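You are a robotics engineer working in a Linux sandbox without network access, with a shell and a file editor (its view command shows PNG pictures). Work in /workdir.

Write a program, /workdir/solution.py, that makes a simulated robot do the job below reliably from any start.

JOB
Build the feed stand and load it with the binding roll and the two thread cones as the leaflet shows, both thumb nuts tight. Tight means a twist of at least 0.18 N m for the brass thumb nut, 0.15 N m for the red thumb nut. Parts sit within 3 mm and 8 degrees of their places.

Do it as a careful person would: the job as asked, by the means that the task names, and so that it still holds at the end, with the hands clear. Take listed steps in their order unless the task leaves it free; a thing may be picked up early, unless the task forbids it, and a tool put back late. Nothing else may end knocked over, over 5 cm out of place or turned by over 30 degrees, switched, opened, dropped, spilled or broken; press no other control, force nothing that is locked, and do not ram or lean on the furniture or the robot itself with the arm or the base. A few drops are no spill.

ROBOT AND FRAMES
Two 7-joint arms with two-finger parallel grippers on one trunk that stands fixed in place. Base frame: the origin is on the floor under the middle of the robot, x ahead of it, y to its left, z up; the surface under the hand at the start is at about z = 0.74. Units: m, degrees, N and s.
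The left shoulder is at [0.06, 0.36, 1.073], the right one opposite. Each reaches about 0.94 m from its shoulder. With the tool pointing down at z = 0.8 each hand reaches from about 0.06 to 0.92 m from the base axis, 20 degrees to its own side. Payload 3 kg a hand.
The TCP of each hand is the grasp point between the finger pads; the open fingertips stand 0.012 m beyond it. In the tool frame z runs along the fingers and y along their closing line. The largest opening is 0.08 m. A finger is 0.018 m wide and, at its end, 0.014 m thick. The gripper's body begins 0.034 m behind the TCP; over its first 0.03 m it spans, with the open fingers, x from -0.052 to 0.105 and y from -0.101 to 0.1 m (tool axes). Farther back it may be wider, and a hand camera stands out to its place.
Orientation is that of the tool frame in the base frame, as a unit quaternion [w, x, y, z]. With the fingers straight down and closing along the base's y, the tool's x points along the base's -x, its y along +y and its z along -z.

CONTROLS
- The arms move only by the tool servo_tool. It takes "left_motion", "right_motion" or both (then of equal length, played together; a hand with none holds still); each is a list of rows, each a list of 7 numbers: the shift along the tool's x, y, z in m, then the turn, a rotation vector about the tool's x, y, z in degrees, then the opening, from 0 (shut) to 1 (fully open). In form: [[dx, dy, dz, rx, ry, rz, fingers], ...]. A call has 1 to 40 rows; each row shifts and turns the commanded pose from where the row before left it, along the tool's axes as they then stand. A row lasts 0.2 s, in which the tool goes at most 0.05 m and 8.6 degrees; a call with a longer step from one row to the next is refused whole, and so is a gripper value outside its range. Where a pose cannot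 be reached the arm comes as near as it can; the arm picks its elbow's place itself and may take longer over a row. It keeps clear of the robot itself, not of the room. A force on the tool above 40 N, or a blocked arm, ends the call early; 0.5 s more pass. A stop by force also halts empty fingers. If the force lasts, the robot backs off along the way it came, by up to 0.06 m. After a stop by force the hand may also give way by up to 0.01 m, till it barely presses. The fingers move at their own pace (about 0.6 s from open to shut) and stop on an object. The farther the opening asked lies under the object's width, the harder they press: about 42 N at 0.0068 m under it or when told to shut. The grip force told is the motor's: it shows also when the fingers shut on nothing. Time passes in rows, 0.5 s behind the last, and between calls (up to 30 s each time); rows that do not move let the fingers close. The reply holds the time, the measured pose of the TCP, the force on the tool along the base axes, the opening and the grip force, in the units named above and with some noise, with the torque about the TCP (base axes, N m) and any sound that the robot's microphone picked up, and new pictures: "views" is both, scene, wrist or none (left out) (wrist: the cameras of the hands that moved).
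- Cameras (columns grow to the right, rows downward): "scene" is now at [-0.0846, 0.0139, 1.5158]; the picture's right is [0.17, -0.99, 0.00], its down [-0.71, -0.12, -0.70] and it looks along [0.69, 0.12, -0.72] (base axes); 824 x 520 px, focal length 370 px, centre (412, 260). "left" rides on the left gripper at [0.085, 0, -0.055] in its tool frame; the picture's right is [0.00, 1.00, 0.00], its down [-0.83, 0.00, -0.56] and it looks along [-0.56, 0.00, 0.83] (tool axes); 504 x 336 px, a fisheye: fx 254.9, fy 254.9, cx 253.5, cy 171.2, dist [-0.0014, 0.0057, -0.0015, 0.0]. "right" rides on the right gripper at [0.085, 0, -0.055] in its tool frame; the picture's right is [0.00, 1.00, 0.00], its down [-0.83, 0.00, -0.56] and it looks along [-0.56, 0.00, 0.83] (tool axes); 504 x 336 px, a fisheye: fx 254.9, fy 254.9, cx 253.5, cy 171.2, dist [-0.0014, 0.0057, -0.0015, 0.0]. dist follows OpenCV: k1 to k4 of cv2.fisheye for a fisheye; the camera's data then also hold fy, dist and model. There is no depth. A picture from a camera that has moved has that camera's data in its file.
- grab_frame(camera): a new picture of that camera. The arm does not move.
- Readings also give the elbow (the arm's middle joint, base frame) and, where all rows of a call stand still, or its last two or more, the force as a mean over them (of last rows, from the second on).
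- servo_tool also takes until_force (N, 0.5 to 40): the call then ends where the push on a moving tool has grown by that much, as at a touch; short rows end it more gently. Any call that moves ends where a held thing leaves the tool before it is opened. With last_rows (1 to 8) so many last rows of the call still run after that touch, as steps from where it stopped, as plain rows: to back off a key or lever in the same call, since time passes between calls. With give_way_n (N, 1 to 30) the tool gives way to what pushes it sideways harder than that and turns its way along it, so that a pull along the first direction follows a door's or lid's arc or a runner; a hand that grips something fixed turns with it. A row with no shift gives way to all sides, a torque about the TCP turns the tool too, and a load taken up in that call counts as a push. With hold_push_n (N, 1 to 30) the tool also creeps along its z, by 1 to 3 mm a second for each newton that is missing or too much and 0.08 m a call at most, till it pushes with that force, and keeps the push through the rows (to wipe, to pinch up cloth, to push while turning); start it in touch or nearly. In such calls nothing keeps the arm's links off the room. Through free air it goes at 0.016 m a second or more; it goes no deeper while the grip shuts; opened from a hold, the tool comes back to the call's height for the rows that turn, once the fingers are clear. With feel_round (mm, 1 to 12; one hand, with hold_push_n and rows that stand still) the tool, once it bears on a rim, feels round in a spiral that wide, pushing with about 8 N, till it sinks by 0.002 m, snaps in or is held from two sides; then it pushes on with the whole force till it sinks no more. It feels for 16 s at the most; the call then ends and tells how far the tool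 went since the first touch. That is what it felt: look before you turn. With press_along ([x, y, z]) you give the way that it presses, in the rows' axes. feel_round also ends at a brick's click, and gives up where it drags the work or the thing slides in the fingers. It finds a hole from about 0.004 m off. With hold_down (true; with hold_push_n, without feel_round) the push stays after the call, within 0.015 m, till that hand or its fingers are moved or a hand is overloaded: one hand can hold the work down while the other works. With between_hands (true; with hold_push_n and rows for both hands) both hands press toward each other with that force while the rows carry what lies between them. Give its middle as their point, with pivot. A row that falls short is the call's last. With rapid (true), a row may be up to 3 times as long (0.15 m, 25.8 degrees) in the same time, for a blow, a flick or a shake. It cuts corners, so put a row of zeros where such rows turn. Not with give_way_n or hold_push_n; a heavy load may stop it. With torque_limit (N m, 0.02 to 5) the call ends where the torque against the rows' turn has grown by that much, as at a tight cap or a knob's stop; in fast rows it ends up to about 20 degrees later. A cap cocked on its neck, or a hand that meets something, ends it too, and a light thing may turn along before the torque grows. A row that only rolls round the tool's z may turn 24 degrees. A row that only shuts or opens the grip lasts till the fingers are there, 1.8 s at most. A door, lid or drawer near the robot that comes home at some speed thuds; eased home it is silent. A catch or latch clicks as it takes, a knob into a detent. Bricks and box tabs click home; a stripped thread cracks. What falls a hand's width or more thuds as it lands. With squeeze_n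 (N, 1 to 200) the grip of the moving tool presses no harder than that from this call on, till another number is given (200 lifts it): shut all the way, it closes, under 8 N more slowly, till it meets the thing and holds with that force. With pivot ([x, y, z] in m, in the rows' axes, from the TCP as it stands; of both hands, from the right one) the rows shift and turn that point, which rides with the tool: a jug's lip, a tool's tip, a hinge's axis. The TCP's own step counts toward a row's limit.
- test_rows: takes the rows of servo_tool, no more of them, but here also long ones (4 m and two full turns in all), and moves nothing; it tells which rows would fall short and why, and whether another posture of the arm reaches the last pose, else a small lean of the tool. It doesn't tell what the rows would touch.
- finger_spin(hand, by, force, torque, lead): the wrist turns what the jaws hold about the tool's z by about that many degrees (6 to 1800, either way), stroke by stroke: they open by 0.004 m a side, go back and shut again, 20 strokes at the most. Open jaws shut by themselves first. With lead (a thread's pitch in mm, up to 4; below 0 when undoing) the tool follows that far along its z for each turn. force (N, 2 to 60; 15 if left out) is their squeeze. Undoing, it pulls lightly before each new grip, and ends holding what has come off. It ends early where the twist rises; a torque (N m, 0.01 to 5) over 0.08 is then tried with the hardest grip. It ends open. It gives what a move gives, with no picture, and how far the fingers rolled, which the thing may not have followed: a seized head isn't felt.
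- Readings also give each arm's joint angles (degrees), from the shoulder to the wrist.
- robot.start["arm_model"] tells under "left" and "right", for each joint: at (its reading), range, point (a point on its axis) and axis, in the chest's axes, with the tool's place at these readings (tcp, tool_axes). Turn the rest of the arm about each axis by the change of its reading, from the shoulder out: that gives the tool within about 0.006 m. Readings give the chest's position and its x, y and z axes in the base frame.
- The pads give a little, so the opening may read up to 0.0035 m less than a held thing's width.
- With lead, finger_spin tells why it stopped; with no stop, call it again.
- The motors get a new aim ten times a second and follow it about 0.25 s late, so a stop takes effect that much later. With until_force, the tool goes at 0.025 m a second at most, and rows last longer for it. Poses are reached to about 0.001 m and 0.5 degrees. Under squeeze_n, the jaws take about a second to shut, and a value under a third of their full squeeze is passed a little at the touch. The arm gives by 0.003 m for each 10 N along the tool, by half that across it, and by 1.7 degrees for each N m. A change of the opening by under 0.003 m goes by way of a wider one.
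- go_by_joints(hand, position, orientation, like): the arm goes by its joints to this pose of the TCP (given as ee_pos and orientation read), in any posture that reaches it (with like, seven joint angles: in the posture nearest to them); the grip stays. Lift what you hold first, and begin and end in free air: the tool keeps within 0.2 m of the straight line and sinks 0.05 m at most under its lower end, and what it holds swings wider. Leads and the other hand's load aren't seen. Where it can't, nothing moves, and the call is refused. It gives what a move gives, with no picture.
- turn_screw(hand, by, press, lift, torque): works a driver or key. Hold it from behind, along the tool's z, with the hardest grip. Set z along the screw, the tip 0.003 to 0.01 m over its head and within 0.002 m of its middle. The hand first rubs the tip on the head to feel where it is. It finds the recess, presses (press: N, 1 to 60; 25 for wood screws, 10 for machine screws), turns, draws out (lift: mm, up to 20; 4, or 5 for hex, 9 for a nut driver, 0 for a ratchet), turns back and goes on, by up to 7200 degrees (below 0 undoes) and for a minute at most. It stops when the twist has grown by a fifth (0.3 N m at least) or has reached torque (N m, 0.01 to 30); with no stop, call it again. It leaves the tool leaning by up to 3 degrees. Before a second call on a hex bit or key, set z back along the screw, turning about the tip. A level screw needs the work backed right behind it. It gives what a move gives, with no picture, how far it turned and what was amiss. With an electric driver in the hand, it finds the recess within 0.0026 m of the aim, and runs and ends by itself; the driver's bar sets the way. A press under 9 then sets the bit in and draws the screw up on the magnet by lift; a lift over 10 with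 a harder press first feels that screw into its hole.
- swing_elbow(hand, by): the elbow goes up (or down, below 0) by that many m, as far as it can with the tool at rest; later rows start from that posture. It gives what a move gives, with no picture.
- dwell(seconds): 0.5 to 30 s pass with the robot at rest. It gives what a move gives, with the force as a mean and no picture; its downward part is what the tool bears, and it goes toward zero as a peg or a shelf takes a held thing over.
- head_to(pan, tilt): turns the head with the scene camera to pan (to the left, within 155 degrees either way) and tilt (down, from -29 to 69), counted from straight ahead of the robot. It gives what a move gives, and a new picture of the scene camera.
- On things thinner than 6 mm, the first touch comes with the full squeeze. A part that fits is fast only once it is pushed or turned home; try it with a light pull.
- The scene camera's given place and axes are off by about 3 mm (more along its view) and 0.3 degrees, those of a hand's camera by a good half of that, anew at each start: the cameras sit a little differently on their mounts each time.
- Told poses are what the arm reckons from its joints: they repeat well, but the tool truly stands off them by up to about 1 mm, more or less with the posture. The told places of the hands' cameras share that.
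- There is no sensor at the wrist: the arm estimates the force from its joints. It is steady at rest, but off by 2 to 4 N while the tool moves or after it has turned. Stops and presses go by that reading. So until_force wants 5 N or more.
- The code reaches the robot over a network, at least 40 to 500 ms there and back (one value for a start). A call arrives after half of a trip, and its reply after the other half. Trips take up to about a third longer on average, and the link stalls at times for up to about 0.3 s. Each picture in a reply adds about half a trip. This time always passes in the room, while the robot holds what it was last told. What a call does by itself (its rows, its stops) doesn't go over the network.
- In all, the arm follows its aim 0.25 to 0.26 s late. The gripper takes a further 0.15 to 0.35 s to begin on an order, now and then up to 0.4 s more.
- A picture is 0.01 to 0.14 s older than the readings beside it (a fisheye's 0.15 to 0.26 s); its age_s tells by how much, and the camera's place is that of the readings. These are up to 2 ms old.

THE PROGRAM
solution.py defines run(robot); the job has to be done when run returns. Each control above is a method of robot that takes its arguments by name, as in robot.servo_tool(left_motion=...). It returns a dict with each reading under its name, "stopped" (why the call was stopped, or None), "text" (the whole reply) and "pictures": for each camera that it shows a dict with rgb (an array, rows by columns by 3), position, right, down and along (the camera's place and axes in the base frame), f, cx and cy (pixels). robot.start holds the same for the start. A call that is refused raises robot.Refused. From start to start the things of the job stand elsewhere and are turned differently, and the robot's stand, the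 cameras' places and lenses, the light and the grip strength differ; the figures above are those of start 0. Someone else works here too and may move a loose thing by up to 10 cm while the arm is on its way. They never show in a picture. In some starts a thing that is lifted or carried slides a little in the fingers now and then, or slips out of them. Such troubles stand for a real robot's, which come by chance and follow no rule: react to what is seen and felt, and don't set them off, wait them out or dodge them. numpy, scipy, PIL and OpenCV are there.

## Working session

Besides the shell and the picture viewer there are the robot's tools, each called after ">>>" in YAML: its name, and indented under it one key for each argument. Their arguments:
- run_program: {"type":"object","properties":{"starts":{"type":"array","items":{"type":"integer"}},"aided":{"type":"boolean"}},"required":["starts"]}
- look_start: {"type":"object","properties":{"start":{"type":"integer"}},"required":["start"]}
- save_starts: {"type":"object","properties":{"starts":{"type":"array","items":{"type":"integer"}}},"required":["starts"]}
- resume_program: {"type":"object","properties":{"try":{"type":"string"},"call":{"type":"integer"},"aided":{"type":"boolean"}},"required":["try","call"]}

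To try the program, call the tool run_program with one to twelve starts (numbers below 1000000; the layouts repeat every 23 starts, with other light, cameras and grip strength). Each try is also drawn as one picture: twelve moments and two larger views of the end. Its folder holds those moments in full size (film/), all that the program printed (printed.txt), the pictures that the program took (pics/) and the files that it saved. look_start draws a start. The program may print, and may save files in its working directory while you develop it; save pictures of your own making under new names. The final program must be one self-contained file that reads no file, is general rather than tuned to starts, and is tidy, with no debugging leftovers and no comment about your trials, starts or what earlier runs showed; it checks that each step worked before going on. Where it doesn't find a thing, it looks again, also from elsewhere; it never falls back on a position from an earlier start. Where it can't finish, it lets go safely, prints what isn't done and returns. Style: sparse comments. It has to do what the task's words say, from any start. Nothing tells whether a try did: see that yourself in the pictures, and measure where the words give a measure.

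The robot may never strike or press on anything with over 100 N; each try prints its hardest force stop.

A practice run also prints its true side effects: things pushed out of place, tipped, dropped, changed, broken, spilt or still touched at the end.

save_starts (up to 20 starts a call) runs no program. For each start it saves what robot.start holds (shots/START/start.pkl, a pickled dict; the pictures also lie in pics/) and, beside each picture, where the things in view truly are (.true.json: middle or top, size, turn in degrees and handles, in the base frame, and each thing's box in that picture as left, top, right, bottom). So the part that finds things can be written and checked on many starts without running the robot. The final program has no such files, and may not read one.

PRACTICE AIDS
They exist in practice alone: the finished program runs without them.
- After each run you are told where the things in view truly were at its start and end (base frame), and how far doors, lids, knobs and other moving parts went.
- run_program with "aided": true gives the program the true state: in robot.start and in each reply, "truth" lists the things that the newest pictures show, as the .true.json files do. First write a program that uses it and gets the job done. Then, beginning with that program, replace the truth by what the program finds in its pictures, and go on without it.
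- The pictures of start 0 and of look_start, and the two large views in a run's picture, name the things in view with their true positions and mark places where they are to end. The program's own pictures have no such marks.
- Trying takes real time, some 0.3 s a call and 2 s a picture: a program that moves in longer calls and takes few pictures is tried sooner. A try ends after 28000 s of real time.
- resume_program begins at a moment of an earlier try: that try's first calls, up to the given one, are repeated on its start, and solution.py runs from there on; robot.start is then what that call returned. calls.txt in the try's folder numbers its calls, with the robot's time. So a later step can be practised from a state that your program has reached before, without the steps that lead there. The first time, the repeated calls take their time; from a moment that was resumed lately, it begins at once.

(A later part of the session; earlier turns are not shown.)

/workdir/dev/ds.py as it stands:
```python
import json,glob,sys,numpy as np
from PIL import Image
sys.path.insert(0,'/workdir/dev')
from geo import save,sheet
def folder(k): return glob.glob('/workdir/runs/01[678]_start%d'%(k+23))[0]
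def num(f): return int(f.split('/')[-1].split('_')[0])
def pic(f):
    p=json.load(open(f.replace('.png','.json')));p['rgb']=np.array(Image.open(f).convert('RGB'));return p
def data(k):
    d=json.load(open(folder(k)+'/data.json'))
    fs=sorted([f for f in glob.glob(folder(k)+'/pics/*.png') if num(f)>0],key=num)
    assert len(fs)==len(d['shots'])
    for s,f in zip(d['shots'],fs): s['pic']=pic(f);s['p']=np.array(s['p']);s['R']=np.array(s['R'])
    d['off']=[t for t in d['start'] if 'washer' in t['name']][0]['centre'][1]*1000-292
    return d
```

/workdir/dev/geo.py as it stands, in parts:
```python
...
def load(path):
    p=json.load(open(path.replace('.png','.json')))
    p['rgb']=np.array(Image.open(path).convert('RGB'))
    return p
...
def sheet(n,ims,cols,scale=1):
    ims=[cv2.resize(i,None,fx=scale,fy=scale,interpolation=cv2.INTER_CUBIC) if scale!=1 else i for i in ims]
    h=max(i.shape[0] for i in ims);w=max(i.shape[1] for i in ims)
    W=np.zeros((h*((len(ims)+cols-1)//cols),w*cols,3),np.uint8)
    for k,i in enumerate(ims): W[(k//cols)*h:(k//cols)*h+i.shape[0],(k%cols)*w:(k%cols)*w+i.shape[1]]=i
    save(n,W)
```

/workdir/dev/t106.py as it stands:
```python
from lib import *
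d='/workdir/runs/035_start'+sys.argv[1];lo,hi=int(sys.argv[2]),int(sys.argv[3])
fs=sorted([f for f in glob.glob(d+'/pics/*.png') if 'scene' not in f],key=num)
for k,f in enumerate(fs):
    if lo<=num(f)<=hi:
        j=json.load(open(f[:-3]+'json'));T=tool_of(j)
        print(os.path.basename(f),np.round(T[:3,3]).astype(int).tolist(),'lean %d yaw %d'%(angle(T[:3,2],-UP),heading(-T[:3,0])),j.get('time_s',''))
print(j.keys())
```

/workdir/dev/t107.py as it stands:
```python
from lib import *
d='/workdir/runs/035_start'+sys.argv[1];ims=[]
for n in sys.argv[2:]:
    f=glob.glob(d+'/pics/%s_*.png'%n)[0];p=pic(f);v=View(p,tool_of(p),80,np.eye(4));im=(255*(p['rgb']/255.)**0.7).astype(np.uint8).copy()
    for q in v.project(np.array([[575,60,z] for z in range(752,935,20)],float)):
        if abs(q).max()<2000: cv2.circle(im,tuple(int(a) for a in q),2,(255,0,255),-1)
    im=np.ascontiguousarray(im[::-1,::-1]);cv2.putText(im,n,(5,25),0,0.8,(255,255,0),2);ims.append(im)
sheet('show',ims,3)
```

```bash
cd /workdir/dev; sed -i "s/035_start/039_start/" t106.py t107.py; OMP_NUM_THREADS=1 python t106.py 111 165 232 | head -50; cat > t115.py <<'EOF'
from lib import *
d='/workdir/runs/039_start'+sys.argv[1];ims=[]
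for n in sys.argv[2:]:
    f=glob.glob(d+'/pics/%s_*.png'%n)[0];p=pic(f);im=(255*(p['rgb']/255.)**0.7).astype(np.uint8).copy()
    im=np.ascontiguousarray(im[::-1,::-1]);cv2.putText(im,n,(5,25),0,0.8,(255,255,0),2);ims.append(im)
sheet('show',ims,3)
EOF
python t115.py 111 006 170 171 174 175 178 179 182 184 185 187 188; grep -n "def sheet" -A6 lib.py | head -10
```

```text
170_left.png [694, 208, 918] lean 0 yaw -19 
171_left.png [490, 165, 820] lean 19 yaw -92 
172_left.png [508, 182, 993] lean 0 yaw 48 
174_left.png [508, 181, 994] lean 0 yaw -51 
175_left.png [508, 181, 994] lean 0 yaw -151 
178_left.png [580, 239, 1020] lean 0 yaw 0 
179_left.png [579, 488, 1022] lean 0 yaw 0 
182_left.png [769, 439, 1020] lean 0 yaw -89 
184_left.png [769, 257, 1021] lean 0 yaw 69 
185_left.png [493, 166, 822] lean 13 yaw -85 
187_left.png [508, 182, 993] lean 0 yaw 48 
188_left.png [508, 181, 994] lean 0 yaw -51 
189_left.png [508, 181, 994] lean 0 yaw -151 
191_left.png [579, 239, 1020] lean 0 yaw 0 
192_left.png [580, 488, 1021] lean 0 yaw 0 
195_left.png [769, 439, 1019] lean 0 yaw -89 
197_left.png [769, 258, 1019] lean 0 yaw 69 
198_left.png [495, 165, 822] lean 13 yaw -84 
200_left.png [507, 182, 994] lean 0 yaw 48 
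201_left.png [507, 182, 993] lean 0 yaw -51 
202_left.png [508, 182, 993] lean 0 yaw -151 
204_left.png [829, 217, 833] lean 17 yaw -93 
205_left.png [753, 220, 993] lean 0 yaw 58 
207_left.png [753, 220, 994] lean 0 yaw -41 
208_left.png [753, 220, 994] lean 0 yaw -141 
211_left.png [580, 238, 1021] lean 0 yaw 0 
212_left.png [580, 489, 1022] lean 0 yaw 0 
214_left.png [770, 440, 1020] lean 0 yaw -89 
216_left.png [769, 258, 1020] lean 0 yaw 70 
217_left.png [494, 165, 821] lean 12 yaw -84 
219_left.png [508, 180, 994] lean 0 yaw 48 
220_left.png [508, 182, 994] lean 0 yaw -51 
221_left.png [508, 181, 993] lean 0 yaw -151 
223_left.png [579, 238, 1021] lean 0 yaw 0 
224_left.png [581, 488, 1020] lean 0 yaw 0 
226_left.png [770, 439, 1020] lean 0 yaw -89 
229_left.png [770, 258, 1022] lean 0 yaw 69 
232_right.png [580, -21, 1021] lean 0 yaw 0 
dict_keys(['position', 'right', 'down', 'along', 'f', 'cx', 'cy', 'fy', 'dist', 'model', 'age_s'])
```

```bash
cd /workdir/dev; sed -n '/def sheet/,/^def /p' lib.py | head -12; grep -n "sheet" lib.py | head; ls -t /workdir/pics /tmp/*.png 2>/dev/null | head -5; ls -t /workdir/runs/039_start111/pics | head -0; python - <<'EOF'
import json,glob
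for s in (19,):
    for f in glob.glob('/workdir/shots/%d/pics/*.true.json'%s):
        for t in json.load(open(f)) if isinstance(json.load(open(f)),list) else json.load(open(f)).get('things',[]):
            if 'nut' in str(t) : print(f[-30:],str(t)[:200])
EOF
```

```text
/workdir/pics:
show.png
dims.png
a.png
spr.png
```

View /workdir/pics/show.png

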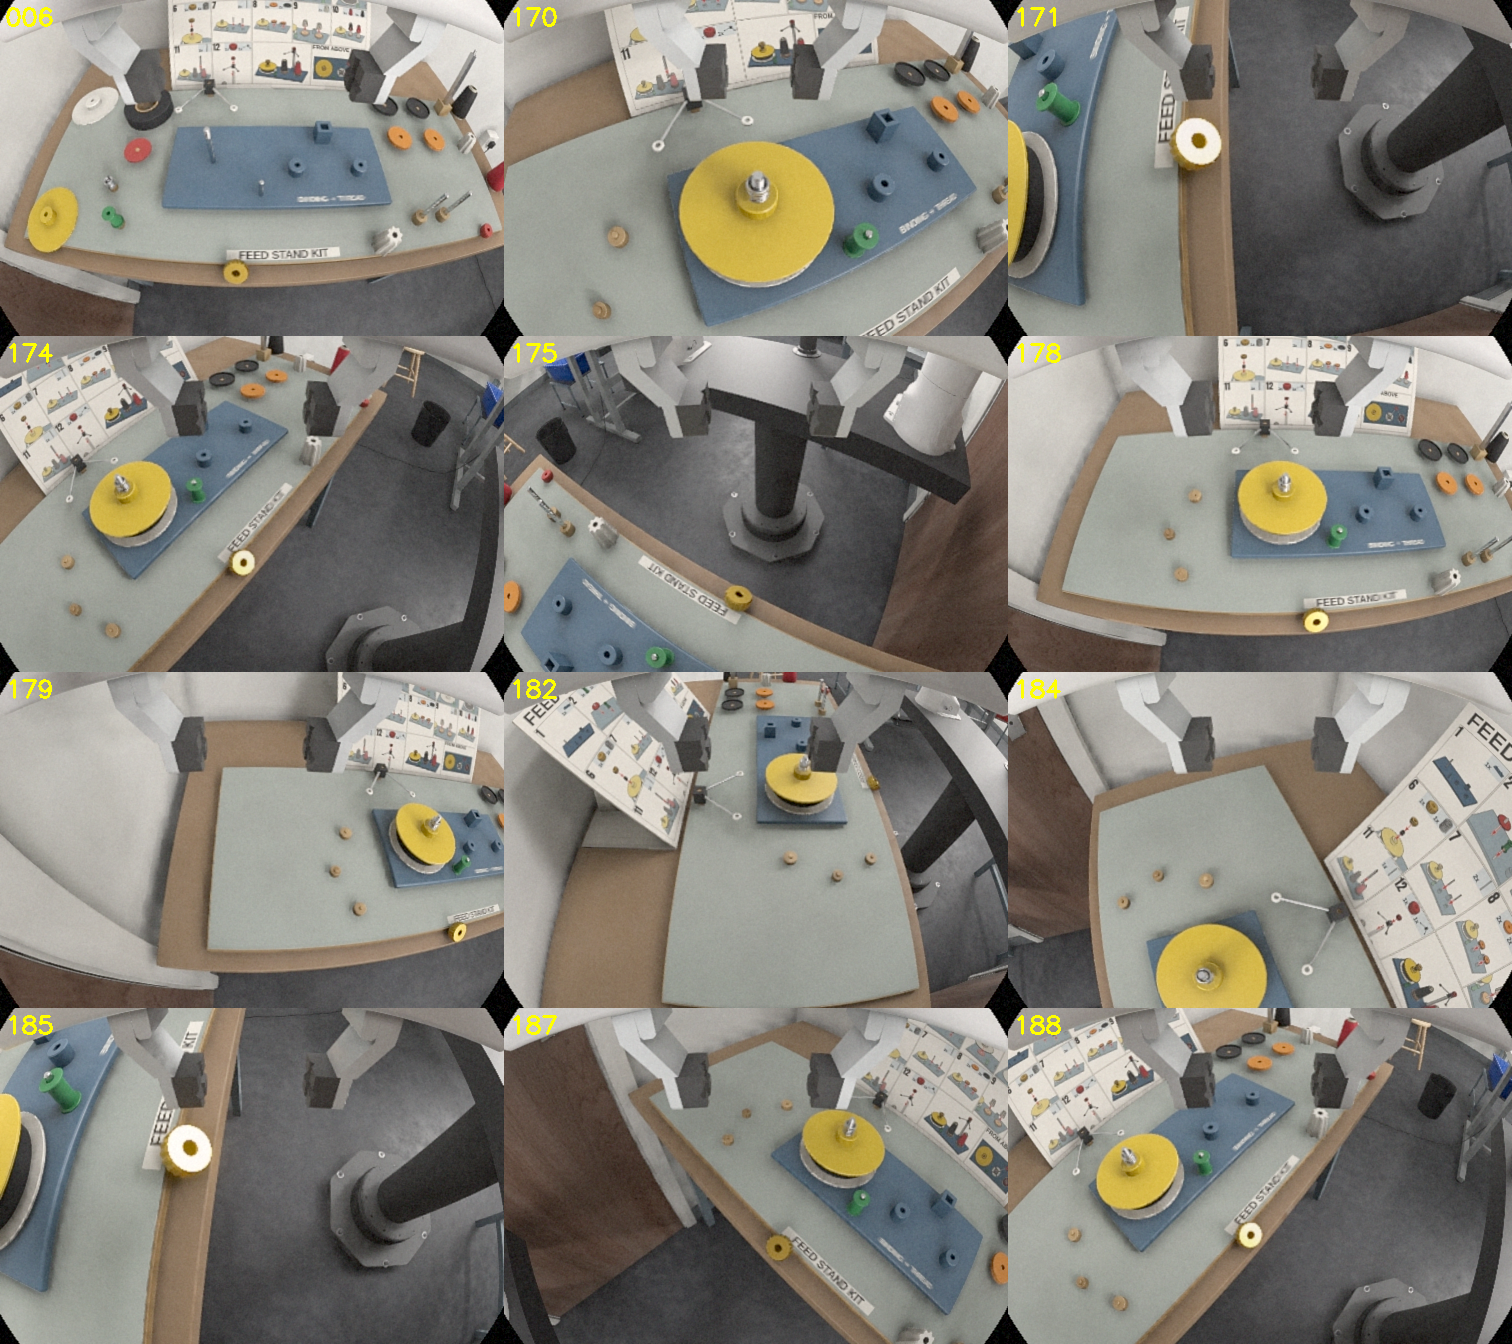

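```bash
cd /workdir; cat src/d_bench.py
```

```text
# ---------------------------------------------------------------- the bench

KIT = ['yellow flange', 'white flange', 'roll', 'red cone', 'pad', 'pad', 'washer', 'plate', 'plate', 'mast', 'black cone',
       'roller', 'guide', 'holder', 'holder', 'brass nut', 'red nut', 'pin', 'pin', 'spring']
STANDS = {'pin': 'cup', 'mast': 'block', **dict.fromkeys(['washer', 'roller', 'spring', 'plate', 'pad', 'guide'], 'peg')}

# What to look for: colour, radius and height of a blob.
CUES = {
    'yellow flange': [(YELLOW, 60, 5)], 'white flange': [(WHITE, 60, 5)], 'roll': [(BLACK, 48, 15)],
    'red cone': [(RED, 24, 15), (RED, 20, 45)], 'black cone': [(BLACK, 24, 15), (BLACK, 20, 45)],
    'pad': [(ORANGE, 25, 12)], 'washer': [(RED, 25, 8)], 'plate': [(BLACK, 30, 10)], 'roller': [(GREEN, 10, 18)],
    'guide': [(BLACK, 11, 18)], 'holder': [(WHITE, 14, 28), (WHITE, 14, 10)], 'brass nut': [(YELLOW, 15, 7)],
    'red nut': [(RED, 12, 6)], 'spring': [(WOOD, 8, 4), (STEEL, 8, 10)],
    'pin': [(WOOD, 10, 12)], 'mast': [(WOOD, 13, 22)],
}
RODS = ('pin', 'mast')
EITHER_WAY_UP = ('pin', 'spring', 'roller', 'washer', 'pad', 'roll')

# The furniture, from the middle of the mat's foot.
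MAT_HALF, BASE_HALF = np.array([168, 439]), np.array([75, 170])
TABLE_FRONT, TABLE_BACK, TABLE_HALF = -195, 380, 507
LEAFLET_FOOT, LEAFLET_LEAN, LEAFLET_HALF, LEAFLET_TOP = 181, 0.56, 214, 266
WALL, DOOR_FRAME = 540, (-145, 510)
LETTERING = (-71, -130, 0), (-55, -10, 30)  # on the base


class Thing:
    def __init__(self, name, T=None):
        self.name, self.shape, self.T = name, SHAPES[name], T
        self.standing, self.seated, self.goal = name in STANDS, False, None
        self.last, self.taken_from, self.sought, self.misses = None, None, False, []

    def lose(self, mistaken=False):
        if self.T is not None:
            self.last, self.sought = self.middle, False
            self.misses += [self.middle] * mistaken
        self.T, self.seated, self.goal = None, False, None

    def doubt(self, T):
        """How much less to trust a sighting at a place where the thing was sought in vain."""
        return 0.3 * any(apart(miss, apply(T, UP * self.shape.height / 2)) < 12 for miss in self.misses)

    @property
    def look(self):
        return self.shape + SHAPES[STANDS[self.name]] if self.standing else self.shape

    @property
    def middle(self):
        return apply(self.T, UP * self.shape.height / 2)

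    @property
    def lying(self):
        return self.T is not None and 60 < tilt(self.T) < 120

    @property
    def shaky(self):
        return self.name == 'mast' and not (self.standing or self.goal or self.lying)

    @property
    def fair(self):
        """The least likeness at which it counts as seen."""
        return 0.36 if self.name in (*RODS, 'spring') else 0.45 if self.name == 'holder' else 0.5

    @property
    def sure(self):
        return self.fair + 0.22


def box_distance(points, T, low, high):
    q = apply(inverse(T), points)
    return np.linalg.norm(np.maximum(np.maximum(low - q, q - high), 0), axis=-1)


def first(pair):
    return pair[0]


def nearest(views, place, count):
    showing = [view for view in views if view.shows(np.array([place]))[0]]
    return sorted(showing, key=lambda view: np.linalg.norm(view.eye - place))[:count]


def sheen(place, views):
    """How much of the surroundings of a place looks like steel."""
    points = place + grid([-4, 0, 4], [-4, 0, 4], [0, 4])
    seen = [(view, view.project(points)) for view in nearest(views, place, 3)]
    return np.mean([view.colour(pixels, STEEL) + view.colour(pixels, WHITE) / 3 for view, pixels in seen] or [0])


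class Bench:
    """What is known of the table and the things on it."""

    def __init__(self):
        self.base, self.mat = Thing('base'), None
        self.parts, self.stands = [Thing(name) for name in KIT], []

    def things(self, *but):
        return [t for t in [self.base] + self.parts + self.stands if t.T is not None and t not in but]

    def screens(self, *but):
        """Cylinders that hide what is behind them."""
        return np.vstack([np.zeros((0, 5))] + [t.look.columns(t.T) for t in self.things(*but)]) - [0, 0, 0, 0, 1.5]

    def move_base(self, T):
        change = T @ inverse(self.base.T)
        for thing in [self.base] + [part for part in self.parts if part.goal]:
            thing.T = change @ thing.T

    def stack(self, post):
        return [post] + [part for part in self.parts if part.goal and part.goal.host is post]

    def move_post(self, post, T):
        change = T @ inverse(post.T)
        for thing in self.stack(post):
            thing.T = change @ thing.T

    def lift(self, thing):
        if thing.standing:
            self.stands, thing.standing = self.stands + [Thing(STANDS[thing.name], thing.T)], False

    def take(self, thing):
        """A thing leaves its place, and what sat on it is loose again."""
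        self.lift(thing)
        for part in self.stack(thing):
            part.taken_from, part.goal, part.seated = part.middle, None, False

    @contextmanager
    def supposing(self, moves):
        stands, before = self.stands, [(thing, thing.T, thing.standing) for thing in moves]
        for thing, T in moves.items():
            self.lift(thing)
            thing.T = T
        yield
        self.stands = stands
        for thing, T, standing in before:
            thing.T, thing.standing = T, standing

    def inside_mat(self, place):
        """How far a place lies inside the mat's edge, and the way out there."""
        q = apply(inverse(self.mat), place)[:2]
        k = np.argmin(MAT_HALF - abs(q))
        return MAT_HALF[k] - abs(q[k]), self.mat[:3, k] * np.sign(q[k])

    @property
    def free_y(self):
        """How far to the left a hand can roll without nearing the door frame."""
        return self.mat[1, 3] + DOOR_FRAME[1] - 135

    def on_base(self, points, margin=0):
        return (abs(apply(inverse(self.base.T), points)[..., :2]) < BASE_HALF + margin).all(-1)

    def astray(self, part):
        return not part.goal and self.on_base(apply(part.T, np.outer([0, 0.5, 1], UP * part.shape.height))).any()

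    def ground_distance(self, points):
        return np.minimum.reduce([
            box_distance(points, self.mat, [TABLE_FRONT, -TABLE_HALF, -60], [TABLE_BACK, TABLE_HALF, 0]),
            box_distance(points, self.mat, [*-MAT_HALF, 0], [*MAT_HALF, MAT_TOP - TABLE_TOP]),
            box_distance(points, self.base.T, [*-BASE_HALF, 0], [*BASE_HALF, 12])])

    def wall_distance(self, points):
        x, y, z = np.moveaxis(apply(inverse(self.mat), points), -1, 0)
        before = (LEAFLET_FOOT + LEAFLET_LEAN * z - x) / np.hypot(1, LEAFLET_LEAN)
        leaflet = np.linalg.norm(np.maximum([before, abs(y + 4) - LEAFLET_HALF, z - LEAFLET_TOP], 0), axis=0)
        return np.minimum.reduce([leaflet, WALL - y, np.hypot(*np.maximum([x - DOOR_FRAME[0], DOOR_FRAME[1] - y], 0))])

    def room(self, beads, things):
        """How far each set of spheres (x, y, z, radius) keeps from these things, up to 40."""
        flat = beads.reshape(-1, 4)
        gaps = np.full(len(flat), 40.)
        for thing in things:
            shape = thing.look
            near = np.flatnonzero((flat[:, 2] - flat[:, 3] < shape.columns(thing.T)[:, 4].max() + 40)
                                  & (apart(flat.T, thing.middle) < np.hypot(shape.radius, shape.height / 2) + flat[:, 3] + 40))
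            if len(near):
                gaps[near] = np.minimum(gaps[near], shape.distance(apply(inverse(thing.T), flat[near, :3])) - flat[near, 3])
        return gaps.reshape(beads.shape[:-1]).min(-1)

    def open_ground(self, view):
        """The pixels that look at the table, with no known part in the way."""
        camera = inverse(self.mat) @ view.camera
        eye, rays = camera[:3, 3], view.rays() @ camera[:3, :3].T
        x, y, _ = np.moveaxis(eye - rays * eye[2] / np.minimum(rays[..., 2:], -1e-3), -1, 0)
        ground = (x > TABLE_FRONT) & (x < TABLE_BACK) & (abs(y) < TABLE_HALF)
        facing = np.array([1, 0, -LEAFLET_LEAN])
        _, y, z = np.moveaxis(eye + rays * (LEAFLET_FOOT - eye @ facing) / np.maximum(rays @ facing, 1e-3)[..., None], -1, 0)
        ground &= (abs(y + 4) > LEAFLET_HALF + 4) | (z < -5)
        known = [apply(part.T, part.look.edges[:, :3]) for part in self.things(self.base, *self.stands) if part.name != 'guide']
        return view.without(view.clear * cv2.resize(ground.astype(np.float32), view.clear.shape[::-1]), known, 3)

    def chart(self, views, colour, height):
        """Places 2.5 mm apart at a height over the mat, and how well the pictures agree on an unexplained colour there."""
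        xs, ys = np.arange(TABLE_FRONT, 280, 2.5), np.arange(-TABLE_HALF, TABLE_HALF, 2.5)
        spots = apply(self.mat, grid(xs, ys, [height + MAT_TOP - TABLE_TOP])).reshape(len(xs), len(ys), 3)
        total, weight = 0, 0.3
        for view in views:
            pixels = view.project(spots)
            trust = sample(self.open_ground(view), pixels) * np.minimum(1, 300 / np.linalg.norm(spots - view.eye, axis=2)) ** 2
            total, weight = total + trust * view.colour(pixels, colour), weight + trust
        return spots, total / weight * ((colour != STEEL) | (box_distance(spots, self.base.T, *LETTERING) > 0))

    def streak(self, thing, views):
        """How clear the best streak of steel as long as this rod is, and the rod's pose if it lay there."""
        (spots, seen), found = self.chart(views, STEEL, 8), []
        for a in range(0, 180, 2):
            along, across = (grid(*[np.arange(-125, 126, 2.5)] * 2, [0]) @ turn(z=a))[:, :2].T
            bar = (ramp(abs(along) - thing.shape.height / 2, 1, -1) * ramp(abs(across), 6, 3)).reshape(101, 101)
            fits = cv2.filter2D(seen, -1, (bar - cv2.GaussianBlur(bar, (0, 0), 5)) / bar.sum())
            axes = self.mat[:3, :3] @ turn(z=a) @ turn(y=90)
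            found.append((fits.max(), thing.shape.rested(spots.reshape(-1, 3)[fits.argmax()], axes, MAT_TOP)))
        return max(found, key=first)

    def hints(self, thing, views, count):
        """The places where the pictures agree best on an unexplained blob of the thing's colour."""
        yield from (place for place in (thing.last, thing.taken_from) if place is not None)
        for part in self.parts:
            if part.seated and part.name == 'yellow flange' and thing.last is not None and apart(thing.last, part.middle) < 100:
                yield from (apply(spun(part.T, a), [r, 0, 10]) for r, step in ((28, 45), (48, 24)) for a in range(0, 360, step))
        for colour, radius, height in CUES[thing.name]:
            spots, seen = self.chart(views, colour, height)
            possible = self.wall_distance(spots) > radius / 2
            if thing.standing:
                inside = box_distance(spots, self.mat, [*(12 - MAT_HALF), 0], [*(MAT_HALF - 12), 100]) == 0
                possible &= inside & ~self.on_base(spots, 20)
                seen *= possible
            elif colour == WOOD:
                continue
            seen = cv2.GaussianBlur(seen, (0, 0), radius / 5) - 0.7 * cv2.GaussianBlur(seen, (0, 0), radius / 1.5)
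            for x, y, r, _, _ in self.screens(*self.stands):
                possible &= apart(spots.T, (x, y)).T > r + 2
            for _ in range(count):
                place = spots[np.unravel_index(np.where(possible, seen, -1).argmax(), seen.shape)]
                possible &= apart(spots.T, place).T > 1.3 * radius + 8
                yield place

    def attitudes(self, thing, place):
        """Ways in which a thing may rest at a place, each with its levels: the usual ones, then the rare ones."""
        shape = thing.shape
        headings = [heading(self.mat[:3, 0]) + a for a in ([0] if shape.round else [0, -7, 7, -14, 14])]
        depth, out = self.inside_mat(place)
        levels = [TABLE_TOP] * int(depth < 10) + [MAT_TOP] * int(depth > -15) + [MAT_TOP + 12] * int(self.on_base(place, 15))
        usual, rare = [(turn(z=a), levels) for a in headings], []
        if thing.name in RODS and thing.lying:
            ends = [turn(z=heading(thing.T[:3, 2]) + end) for end in ([0] if shape.round else [0, 180])]
            return [[(end @ turn(y=90 + lean), levels) for lean in leans]
                    for end in ends for leans in ([0], [-15, -8, -4, 4, 8, 15])]
        if thing.standing or thing.name in RODS:
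            return [usual]
        columns = self.screens(thing)
        gaps = apart(columns.T, place) - columns[:, 2]
        tops = [[top + 1.5] for top in sorted(columns[(gaps < 10) & (columns[:, 2] > 7), 4])[-1:]]
        usual += [(turn(z=a), top) for a in headings for top in tops]
        if min(gaps, default=np.inf) < shape.radius + shape.height / 2 or self.on_base(place, shape.radius):
            rare += [(turn(z=a) @ turn(y=lean) @ turn(z=way - a), levels) for a in range(0, 360, 45) for way in headings
                     for lean in [12, 25, 45] + [78] * int(shape.height > shape.radius)]
        if abs(depth) < shape.radius + shape.height / 3:
            leans = (10,) if shape.radius > 40 else (12, 25, 45)
            usual += [(turn(*np.cross(UP, out) * a), [TABLE_TOP, TABLE_TOP + 3]) for a in leans]
        if shape.height > 0.8 * shape.radius:
            rare += [(turn(z=a) @ turn(y=90 + shape.taper), heights) for heights in [levels] + tops
                     for a in range(0, 360, 12 if shape.height > 60 else 30)]
        if not shape.round:
            rare += [(turn(z=a), levels) for a in range(21, 340, 7)]
        if thing.last is not None and shape.radius > 24:
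            rare += [(turn(z=headings[0]), MAT_TOP + np.array([18, 6, 12, 24, 30]))]
        return [ways for ways in (usual, rare) if ways]

    def match(self, thing, place, views, attitudes):
        """The best of these attitudes near a place: its likeness and pose."""
        shape, others, views = thing.look, self.screens(thing), nearest(views, place, 6)
        line, tried = np.arange(-4, 5) * np.clip(shape.radius / 6, 2.5, 4), []
        for axes, levels in attitudes:
            shifts = grid(line, line, np.subtract(levels, levels[0]))
            tried.append(search(shape, shape.rested(place, axes, levels[0]), views, others, shifts))
        found = []
        for _, T in sorted(tried, key=first, reverse=True)[:3]:
            _, T = search(shape, T, views, others, grid(line, line, [0]))
            lean = 6 if 1 < tilt(T) < 60 else 2 if thing.name in RODS and 1 < tilt(T) % 90 < 89 else 0.3
            T, _ = refine(shape, T, views, others, [4, 4, 1 + lean / 3, lean, lean, 8], windows=(4, 3, 2, 2))
            score = likeness(shape, T, views, others)[0] * self.possible(thing, T)
            if thing.name == 'spring' and not thing.standing:
                middle = apply(T, UP * shape.height / 2)
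                score *= ramp(sheen(middle, views), 0.06, 0.2) * (box_distance(middle, self.base.T, *LETTERING) > 12)
            found.append((score, T))
        return max(found, key=first)

    def possible(self, thing, T):
        others, middle = self.things(thing, *self.stands), apply(T, UP * thing.shape.height / 2)
        core = min(thing.shape.radius, thing.shape.height / 2, 7) - 2
        return (self.room(np.array([[*middle, core]]), others) > 0 and self.wall_distance(middle) > thing.shape.radius / 3
                and thing.shape.distance(apply(inverse(T), [other.middle for other in others])).min() > 2
                and (self.inside_mat(T[:3, 3])[0] > 10 or not thing.standing))

    def settle(self, thing, T):
        """Takes a pose as measured, but lays a fallen part flat that seems to rest nearly so."""
        thing.T, shape = T, thing.shape
        if thing.lying and thing.name != 'guide':
            axes, slack = turn(z=heading(T[:3, 2])) @ turn(y=90 + shape.taper), 4.5
        elif thing.last is not None and not thing.goal and not thing.standing and tilt(T) < 8:
            axes, slack = turn(*swing(T[:3, 2], UP)) @ T[:3, :3], 1.5
        else:
            return
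        level = MAT_TOP + 12 * self.on_base(thing.middle) if self.inside_mat(thing.middle)[0] > 0 else TABLE_TOP
        flat = shape.rested(thing.middle, axes, level)
        if shape.columns(T)[:, 4].max() < shape.columns(flat)[:, 4].max() + slack:
            thing.T = flat

    def sightings(self, thing, views):
        """Likeness and pose of what may be the thing, the likelier first."""
        if thing.name in RODS and not thing.standing:
            clear, thing.T = self.streak(thing, views)
            found = [self.match(thing, thing.middle, views, ways) for ways in self.attitudes(thing, thing.middle) if clear > 0.2]
            log('streak', clear, [f[0] for f in found])
            thing.T = None
            yield max(found, key=first, default=(0, None))
        for place in self.hints(thing, views, 4):
            found = []
            for attitudes in self.attitudes(thing, place):
                found.append(self.match(thing, place, views, attitudes))
                if found[-1][0] > thing.sure and thing.name != 'holder':
                    break
            yield max(found, key=first)

    def find(self, thing, views):
        """Searches the pictures for a thing, first in its stand if it has one."""
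        thing.T, standing = None, thing.standing
        for thing.standing in [True, False] if standing else [False]:
            found = []
            for score, T in self.sightings(thing, views):
                if score > thing.fair:
                    found.append((score - thing.doubt(T), T))
                    if found[-1][0] > thing.sure:
                        break
            if found:
                score, T = max(found, key=first)
                self.settle(thing, T)
                return score
        thing.standing = standing
        return 0
```

```bash
cd /workdir; grep -n "brass\|YELLOW" src/a_geometry.py src/b_shapes.py src/c_vision.py | cut -c1-220; cat src/c_vision.py | sed -n 1,260p
```

```text
src/b_shapes.py:4:RED, ORANGE, YELLOW, GREEN, BLUE, WOOD, BLACK, WHITE, STEEL, MAT, ANY = range(11)
src/b_shapes.py:219:    'yellow flange': flange(YELLOW, 15, 14, 17.5),
src/b_shapes.py:231:    'brass nut': nut(YELLOW, 4.3, 14.45, 15.55, 13.1),

# ---------------------------------------------------------------- pictures

TABLE_TOP, MAT_TOP = 740, 752
CAMERA_FROM_TOOL = np.array([0, -39.2, -93.3])  # in the camera's axes


def hand_pieces(opening):
    """Corners of the fingers and the palm in the tool frame."""
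    finger = np.array([(0, 12), (14, 12), (0, -6), (16, -6), (12, -34), (29, -24), (29, -34)], float)
    fingers = [np.array([(x, side * (opening / 2 + y), z) for y, z in finger for x in (-9.5, 9.5)]) for side in (-1, 1)]
    return fingers, [grid([-23, 23], [y, y + 17], [-34, -50]) for y in range(-102, 102, 17)]


def sample(image, pixels):
    flat = pixels.reshape(-1, pixels.shape[-2], 2).astype(np.float32)
    found = cv2.remap(image, flat[..., 0], flat[..., 1], cv2.INTER_LINEAR)
    return found.reshape(pixels.shape[:-1] + image.shape[2:])


class View:
    """A picture of a hand's camera, with its colours taken relative to the mat."""

    def __init__(self, picture, tool, opening, mount, mat_colour=None):
        u, _, v = np.linalg.svd(np.array([picture[k] for k in ('right', 'down', 'along')], float).T)
        self.told = pose(tool[:3, 3] + u @ v @ CAMERA_FROM_TOOL, u @ v)
        self.mount, self.tool, self.opening = mount, tool, opening
        self.focal, self.lens = np.array([picture['f'], picture['fy']]), picture['dist']
        self.centre = np.array([picture['cx'], picture['cy']]) - 0.5
        rgb = np.asarray(picture['rgb'], np.float32)
        lit = cv2.circle(np.zeros(rgb.shape[:2], np.float32), self.centre.astype(int).tolist(), 272, 1, -1)
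        lit[:3] = lit[-3:] = lit[:, :3] = lit[:, -3:] = 0
        fingers, palm = hand_pieces(opening)
        self.field = self.without(lit, [apply(tool, corners) for corners in palm], 5)
        self.clear = self.without(self.field, [apply(tool, corners) for corners in fingers], 5)
        logs = np.log(cv2.GaussianBlur(rgb, (0, 0), 0.8) + 8)
        self.mat_colour = self._mat_colour(logs, mat_colour)
        self.image = (cv2.GaussianBlur(rgb, (0, 0), 0.6) + 8) * np.exp(-self.mat_colour)
        self.colours = self._classes(logs - self.mat_colour)

    @property
    def camera(self):
        return self.told @ self.mount

    @property
    def eye(self):
        return self.camera[:3, 3]

    def project(self, points):
        camera = self.camera
        q = (points - camera[:3, 3]) @ camera[:3, :3]
        r = np.hypot(q[..., 0], q[..., 1]) + 1e-9
        a = np.arctan2(r, q[..., 2])
        bent = a * np.polyval([*self.lens[::-1], 1], a * a)
        return self.centre + self.focal * q[..., :2] * (bent / r)[..., None]

    def rays(self):
        """Directions of every other pixel, in the camera's axes."""
        rows, columns = (np.arange(0.5, n, 2) for n in self.clear.shape)
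        bent = (np.stack(np.meshgrid(columns, rows), -1) - self.centre) / self.focal
        a = np.linalg.norm(bent, axis=2, keepdims=True)
        return np.dstack([unit(bent) * np.sin(a), np.cos(a)])

    def slopes(self, points):
        """Pixels of the points, and how they move with each coordinate."""
        pixels = self.project(points[:, None] + 0.1 * np.eye(4, 3, -1))
        return pixels[:, 0], 10 * (pixels[:, 1:] - pixels[:, :1])

    def without(self, mask, bodies, border):
        mask = mask.copy()
        for corners in bodies:
            hull = cv2.convexHull(self.project(corners).astype(np.int32))
            cv2.fillConvexPoly(mask, hull, 0)
            cv2.polylines(mask, [hull], True, 0, border)
        return mask

    def shows(self, points):
        pixels, (x, y, z) = self.project(points), apply(inverse(self.tool), points).T
        before_fingers = (z < 30) & ((x > 10) | (abs(y) < self.opening / 2 - 1))
        return np.where(before_fingers, sample(self.field, pixels), sample(self.clear, pixels)) > 0.9

    def _mat_colour(self, logs, before):
        spots = grid(np.arange(560, 870, 8.), np.arange(-340, 450, 8.), [MAT_TOP])
        spots = spots[self.shows(spots)]
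        if len(spots) < 50:
            return before if before is not None else np.median(logs.reshape(-1, 3), 0)
        seen = sample(logs, self.project(spots))
        colour = np.median(seen, 0) if before is None else before
        for _ in range(3):
            off = seen - colour
            alike = (np.ptp(off, axis=1) < 0.07) & (abs(off[:, 1]) < 0.45)
            if alike.sum() > 30:
                colour = np.median(seen[alike], 0)
        return colour

    def _classes(self, logs):
        red, blue, light = logs[..., 0] - logs[..., 1], logs[..., 2] - logs[..., 1], logs.max(2)

        def near(r, b, reach):
            return ramp(np.hypot(red - r, blue - b), 1.25 * reach, 0.75 * reach)

        grey = near(0.02, 0.03, 0.16)
        plain = (near(0, 0, 0.04) * (abs(light) < 0.4) * self.clear).astype(np.float32)
        around = cv2.blur(plain * light, (71, 71)) / (cv2.blur(plain, (71, 71)) + 0.03)
        mat = near(0, 0, 0.11) * ramp(abs(light - around), 0.35, 0.15)
        glare = near(0.045, 0.075, 0.045) * ramp(light, -0.2, -0.35)
        maps = [ramp(red, 0.5, 0.7) * ramp(blue, -0.45, -0.3),
                near(0.52, -0.7, 0.25),
                ramp(blue, -0.45, -0.65) * ramp(red + 0.5 * blue, 0.15, 0.0),
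                ramp(red, -0.2, -0.35) * ramp(blue, -0.05, -0.2),
                near(-0.21, 0.25, 0.17),
                near(0.23, -0.23, 0.17),
                np.maximum(ramp(light, -0.5, -0.75) * near(0.02, 0.05, 0.3), glare),
                grey * ramp(light - around + 3 * red, 0.1, 0.3),
                near(0.045, 0.11, 0.075) * ramp(light, -0.8, -0.55),
                mat,
                np.full_like(red, 0.5)]
        return np.vstack(maps).astype(np.float32)

    def colour(self, pixels, classes):
        """How well the pixels match their colour classes."""
        rows = np.clip(pixels[..., 1], 0, len(self.clear) - 1) + classes * len(self.clear)
        return sample(self.colours, np.stack([pixels[..., 0], rows], -1))

    def features(self, shape, T, others, kind='outline'):
        """The shape's outline or surface points that this picture shows, in the base frame."""
        rows = getattr(shape, kind)(apply(inverse(T), self.eye))
        count = len(rows)
        rows[:, :3] = apply(T, rows[:, :3])
        for k in range(3, rows.shape[1] - 1, 3):
            rows[:, k:k + 3] = rows[:, k:k + 3] @ T[:3, :3].T
        if count:
            rows = rows[self.shows(rows[:, :3]) & ~hidden(rows[:, :3], self.eye, others)]
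        return rows, len(rows) / max(count, 1)


def edge_frames(view, rows):
    """Pixels, slopes and image normals of outline points, and which of them border the body."""
    pixels, slopes = view.slopes(rows[:, :3])
    run = unit(np.einsum('ni,nij->nj', rows[:, 3:6], slopes))
    normals = run[:, ::-1] * [1, -1]
    outward = dot(normals, np.einsum('ni,nij->nj', rows[:, 6:9], slopes))
    return pixels, slopes, normals * np.where(outward < 0, -1, 1)[:, None], outward != 0


def likeness(shape, T, views, others, shifts=np.zeros((1, 3))):
    """How well the shape matches the pictures at each shift of its pose, from 0 to about 1."""
    total, weight = np.zeros(len(shifts)), 0.1
    for view in views:
        rows, share = view.features(shape, T, others)
        if share < 0.2 or len(rows) < 8:
            continue
        rows = rows[::len(rows) // 100 + 1]
        pixels, slopes, normals, rim = edge_frames(view, rows)
        pixels = pixels + np.einsum('si,nij->snj', shifts, slopes)
        inner, outer = pixels - 1.5 * normals, pixels + 1.5 * normals
        step = np.linalg.norm(np.sqrt(sample(view.image, inner)) - np.sqrt(sample(view.image, outer)), axis=2)
        step = ramp(step, 0.03, 0.2)
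        border = np.where(rows[:, 9] == ANY, 0.7 * step, view.colour(inner, rows[:, 9]) - view.colour(outer, rows[:, 9]))
        skin, _ = view.features(shape, T, others, 'surface')
        skin, filled = skin[skin[:, 6] != ANY], step
        if len(skin):
            pixels, slopes = view.slopes(skin[:, :3])
            filled = view.colour(pixels + np.einsum('si,nij->snj', shifts, slopes), skin[:, 6])
        score = step.mean(1) + (border * rim).sum(1) / max(rim.sum(), 1) + filled.mean(1)
        trust = share * min(1, 250 / np.linalg.norm(T[:3, 3] - view.eye))
        total, weight = total + trust * score / 2.5, weight + trust
    return total / weight


def search(shape, T, views, others, shifts):
    scores = likeness(shape, T, views, others, shifts)
    return scores.max(), shifted(T, shifts[scores.argmax()])


def edge_offsets(view, rows, window):
    """How far the nearest fitting edge lies from each outline point, in pixels along its normal."""
    pixels, slopes, normals, rim = edge_frames(view, rows)
    steps = np.arange(-window - 2, window + 2.01, 0.5)
    line = pixels[:, None] + steps[:, None] * normals[:, None]
    aside = (normals[:, ::-1] * [1, -1])[:, None]
    profile = sum(sample(view.image, line + k * aside) for k in (-1, 0, 1)) / 3
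    slope = np.linalg.norm(profile[:, 4:-2] - profile[:, 2:-4], axis=2)
    own = view.colour(line, rows[:, 9:])
    inner, outer = own[:, :-6], own[:, 6:]
    fitting = 0.15 + np.where(rim[:, None], inner * (1 - 0.7 * outer), inner * outer)
    steps = steps[3:-3]
    peaks = np.zeros(slope.shape, bool)
    peaks[:, 1:-1] = (slope[:, 1:-1] >= slope[:, 2:]) & (slope[:, 1:-1] > slope[:, :-2])
    contrast = slope / np.sqrt(profile[:, 3:-3].mean(2) + 0.01) / 2
    best = (peaks * np.sqrt(contrast) * fitting * np.exp(-(steps / window) ** 2)).argmax(1).clip(1, len(steps) - 2)
    n = np.arange(len(rows))
    before, peak, after = (slope[n, best + k] for k in (-1, 0, 1))
    offsets = steps[best] + (0.25 * (before - after) / np.minimum(before - 2 * peak + after, -1e-6)).clip(-0.5, 0.5)
    weights = peaks[n, best] * ramp(contrast[n, best], 0.012, 0.06) * ramp(fitting[n, best], 0.1, 0.5) * np.where(rim, 1, 0.5)
    return offsets, weights, np.einsum('nij,nj->ni', slopes, normals)


def support(shape, T, views, others):
    """How much edge lies on the outline beyond what chance would give, as a share of the shape's edge points."""
    total = 0
    for view in views:
        rows, _ = view.features(shape, T, others)
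        if len(rows):
            offsets, weights, _ = edge_offsets(view, rows, 2)
            total += (weights * np.exp(-(offsets / 0.7) ** 2) - 0.12).sum()
    return total / len(shape.edges) / len(views)


def refine(shape, T, views, others, spread, about=None, mount=None, windows=(4, 3, 2, 2, 1.5)):
    """Fits the pose to the edges in the pictures, and with it the camera's mount if one is given.

    spread: how far the pose may be off along and round the axes of the frame `about`.
    Also gives the share of edges that fit.
    """
    about = pose(apply(T, UP * shape.height / 2)) if about is None else about
    spread = np.r_[spread, [1.5, 1.5, 2, 0.25, 0.25, 0.25] if mount is not None else []]
    prior, moved, share = np.diag(1 / np.maximum(spread, 1e-3) ** 2), np.zeros(len(spread)), 0
    for window in windows:
        found = []
        for view in views:
            rows, _ = view.features(shape, T, others)
            if len(rows) >= 8:
                offsets, weights, by_place = edge_offsets(view, rows, window)
                frames = [(about, 1)] + [(view.camera, -1)] * (mount is not None)
                found.append(np.column_stack([offsets, weights] + [
                    sign * by @ frame[:3, :3] for frame, sign in frames
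                    for by in (by_place, np.radians(np.cross(rows[:, :3] - frame[:3, 3], by_place)))]))
        if not found:
            return T, 0
        offsets, weights, by = np.split(np.vstack(found), [1, 2], axis=1)
        change = np.zeros(len(spread))
        for _ in range(6):
            misses = offsets - by @ change[:, None]
            trust = weights / (1 + (misses / (0.25 * window)) ** 2)
            change = np.linalg.solve(by.T @ (trust * by) + prior, (by.T @ (trust * offsets))[:, 0] - prior @ moved)
        share = np.mean((abs(misses) < 0.8) & (weights > 0.1))
        moved += change
        T = about @ pose(change[:3], turn(*change[3:6])) @ inverse(about) @ T
        about = shifted(about, about[:3, :3] @ change[:3])
        if mount is not None:
            mount[:] = mount @ pose(change[6:9], turn(*change[9:]))
    return T, share
```

```bash
cd /workdir; cat dev/lib.py | head -60; grep -n "patches\|def faces\|faces" src/b_shapes.py | head -20; sed -n 1,75p src/b_shapes.py
```

```text
import sys,glob,os
sys.path.insert(0,'/workdir/dev')
from ds import *
from geo import axes
for _f in sorted(glob.glob('/workdir/src/[a-z]_*.py')): exec(compile(open(_f).read(),_f,'exec'))
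NONE=np.zeros((0,5))
def tool_of(p):
    A=axes(p).T;N=np.array([[0,1,0],[-.8262,0,-.5634],[-.5634,0,.8262]]).T
    return pose(1000*np.array(p['position'])-A@CAMERA_FROM_TOOL,A@N.T)
def views_of(d):
    out={}
    for side in ('left','right'):
        mount=np.eye(4);col=None;out[side]=[]
        for s in d['shots']:
            if s['side']!=side: continue
            v=View(s['pic'],tool_of(s['pic']),80,mount,col);col=v.mat_colour;v.rgb=s['pic']['rgb'];v.tag=s['tag'];out[side].append(v)
    return out
def overlay(v,items,others=NONE,size=320,box=None,pad=8):
    R=[v.features(sh,T,others)[0] for sh,T in items];R=np.vstack(R)
    if not len(R): return np.zeros((size,size,3),np.uint8)
    uv=v.project(R[:,:3]);b=uv if box is None else v.project(box)
    c=(b.min(0)+b.max(0))/2;h=(b.max(0)-b.min(0)).max()/2+pad;k=size/2/h
    M=np.array([[-k,0,size/2+k*c[0]],[0,-k,size/2+k*c[1]]])
    im=cv2.warpAffine((255*(v.rgb/255.)**0.7).astype(np.uint8),M,(size,size),flags=cv2.INTER_CUBIC)
    for q,r in zip(uv@M[:,:2].T+M[:,2],R): cv2.circle(im,tuple(int(a) for a in np.round(q)),1,(255,0,255) if r[6:9].any() else (0,255,255),-1)
    return im
PAL=np.array([(255,0,0),(255,140,0),(255,255,0),(0,200,0),(0,80,255),(150,100,50),(0,0,0),(255,255,255),(255,0,255),(120,160,150)],float)
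def classes(v):
    m=v.colours.reshape(11,*v.clear.shape)[:10].copy();m[8]*=0.6;m[9]*=0.5
    im=np.where((m.max(0)>0.3)[...,None],PAL[m.argmax(0)],70)*(0.4+0.6*v.clear[...,None])
    return im.astype(np.uint8)[::-1,::-1]
import pickle
def calibrated(k):
    d=data(k);V=views_of(d);C=pickle.load(open('/workdir/dev/calib.pkl','rb'))
    for side in V: V[side][0].mount[:]=C[k,side][0]
    d['base']=C[k,'left'][1];d['bases']={s:C[k,s][1] for s in V}
    return d,V
def rv(T): return Rotation.from_matrix(T[:3,:3]).as_rotvec(degrees=True)
TRUE={'washer':'washer','white flange':'white','roll':'binding','yellow flange':'yellow','spring':'spring','roller':'roller','pin':'spool pin','plate':'plate','pad':'foam','holder':'holder','black cone':'black thread','red cone':'red thread'}
def true_err(d,name,T):
    mid=apply(T,UP*SHAPES[name].height/2)
    if name=='mast': return np.linalg.norm(mid-[845,-338+d['off'],842]),0
    if name=='guide': return np.linalg.norm(mid-[863.5,181+d['off'],772]),0
    if name not in TRUE: return -1,0
    return min((np.linalg.norm(mid-1000*np.array(t['centre'])),t['tilt']) for t in d['start'] if TRUE[name] in t['name'])
def log(*a,**k): pass
def bench_of(k):
    b=Bench();b.base.T,b.mat,P=pickle.load(open('/workdir/dev/found%d.pkl'%k,'rb'))
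    for t,(T,st) in zip(b.parts,P): t.T,t.standing=T,st
    return b
class Fake:
    start={s+k:v for s,y in (('left',.38),('right',-.38)) for k,v in (('_opening',.08),('_orientation',[0,0,1,0]),('_ee_pos',[.43,y,1.1]),('_ft_force',[0,0,0]),('_joint angles',[0]*7),('_moment',[0]*3))}
def run_dir(n): return glob.glob('/workdir/runs/%03d_*'%n)[0] if isinstance(n,int) else '/workdir/runs/'+n.replace('_','_start').replace('startstart','start')
class Run:
    def __init__(s,n):
        s.dir=run_dir(n);s.rec=pickle.load(open(s.dir+'/rec.pkl','rb'));s.fits=s.rec['fits']
        fs=sorted([f for f in glob.glob(s.dir+'/pics/*.png') if num(f)>0 and 'scene' not in f],key=num)
        s.files={};s.cache={};k=0
        for i in sorted(s.rec['views']):
            r=s.rec['views'][i]
10:    edges: place, direction, normals of the two faces, rounding, colour. skin: place, normal, colour.
35:            faces = [out * n[0] + UP * n[1] for n in normals[k:k + 2]]
36:            self._add('edges', [centre + out * r + UP * z, np.cross(UP, out), *faces], rounding[k + 1], colour)
58:                place, faces = centre + half * (run + a * e[i] + b * e[j]), [a * e[i], b * e[j]]
60:                    self._add('edges', [place, e[k], *faces], rounding, colour)
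61:                elif faces[0][2] + faces[1][2] > 0:
62:                    self._add('edges', [place, e[k], UP, UP - sum(faces)], rounding, colour)

# ---------------------------------------------------------------- shapes

RED, ORANGE, YELLOW, GREEN, BLUE, WOOD, BLACK, WHITE, STEEL, MAT, ANY = range(11)


class Shape:
    """A body of turned and square pieces, with its origin in the middle of its foot.

    edges: place, direction, normals of the two faces, rounding, colour. skin: place, normal, colour.
    """

    def __init__(self):
        self.edges, self.skin = np.zeros((0, 14)), np.zeros((0, 7))
        self.walls, self.slabs = [], np.zeros((0, 5))
        self.round, self.solid_to = True, np.inf

    def _add(self, name, vectors, *numbers):
        rows = np.hstack(np.broadcast_arrays(*vectors))
        setattr(self, name, np.vstack([getattr(self, name), np.c_[rows, np.tile(numbers, (len(rows), 1))]]))

    def turned(self, colour, *profile, at=(0, 0)):
        """Adds a piece by its profile of (radius, height, rounding), from the top outward and down."""
        rounding = [(*corner, 0)[2] for corner in profile]
        profile, centre = np.array([corner[:2] for corner in profile], float), np.r_[at, 0]
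        steps = np.diff(profile, axis=0)
        normals = unit(np.c_[-steps[:, 1], steps[:, 0]])

        def spokes(count):
            a = (np.arange(count) + 0.5) * 2 * np.pi / count
            return np.c_[np.cos(a), np.sin(a), 0 * a]

        for k, (r, z) in enumerate(profile[1:-1]):
            out = spokes(int(np.clip(3 * r + 0.5, 20, 72)))
            faces = [out * n[0] + UP * n[1] for n in normals[k:k + 2]]
            self._add('edges', [centre + out * r + UP * z, np.cross(UP, out), *faces], rounding[k + 1], colour)
        for a, b, n in zip(profile, profile[1:], normals):
            length = np.linalg.norm(b - a)
            if n[0] > -0.5 and length > 2.5:
                for r, z in np.linspace(a, b, int(length / 20) + 3)[1:-1]:
                    out = spokes(12)
                    self._add('skin', [centre + out * r + UP * z, out * n[0] + UP * n[1]], colour)
            if n[0] > 0.5:
                if length > 5:
                    self.walls.append((centre, a, b, n, colour))
                cuts = np.linspace(a, b, int(length / 22) + 2)
                for top, foot in zip(cuts, cuts[1:]):
                    self.slabs = np.vstack([self.slabs, [*at, max(top[0], foot[0]), foot[1], top[1]]])
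        self.round &= not any(at)
        return self

    def square(self, colour, width, length, foot, top, rounding=0, at=(0, 0), hole=False):
        centre, half, e = np.r_[at, (foot + top) / 2], np.array([width, length, top - foot]) / 2, np.eye(3)
        for k in range(3):
            i, j = (k + 1) % 3, (k + 2) % 3
            run = np.linspace(-0.85, 0.85, int(np.clip(half[k] / 2, 6, 36)))[:, None] * e[k]
            for a, b in grid([-1, 1], [-1, 1]):
                place, faces = centre + half * (run + a * e[i] + b * e[j]), [a * e[i], b * e[j]]
                if not hole:
                    self._add('edges', [place, e[k], *faces], rounding, colour)
                elif faces[0][2] + faces[1][2] > 0:
                    self._add('edges', [place, e[k], UP, UP - sum(faces)], rounding, colour)
            if not hole and min(half[i], half[j]) * 15 > max(half[i], half[j]):
                spots = grid(*[np.linspace(-0.6, 0.6, int(np.clip(half[m] / 15, 2, 6))) for m in (i, j)]) @ e[[i, j]]
                for a in (-1, 1):
                    self._add('skin', [centre + half * (spots + a * e[k]), a * e[k]], colour)
        if not hole and width < 50:
            cuts = np.linspace(foot, top, int((top - foot) / 22) + 2)
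            self.slabs = np.vstack([self.slabs] + [[*at, width / 2, a, b] for a, b in zip(cuts, cuts[1:])])
        self.round = False
        return self

    def stressed(self, telling, weight):
        """Gives the most telling edges more weight."""
        self.edges = np.vstack([self.edges] + [self.edges[telling]] * (weight - 1))
```

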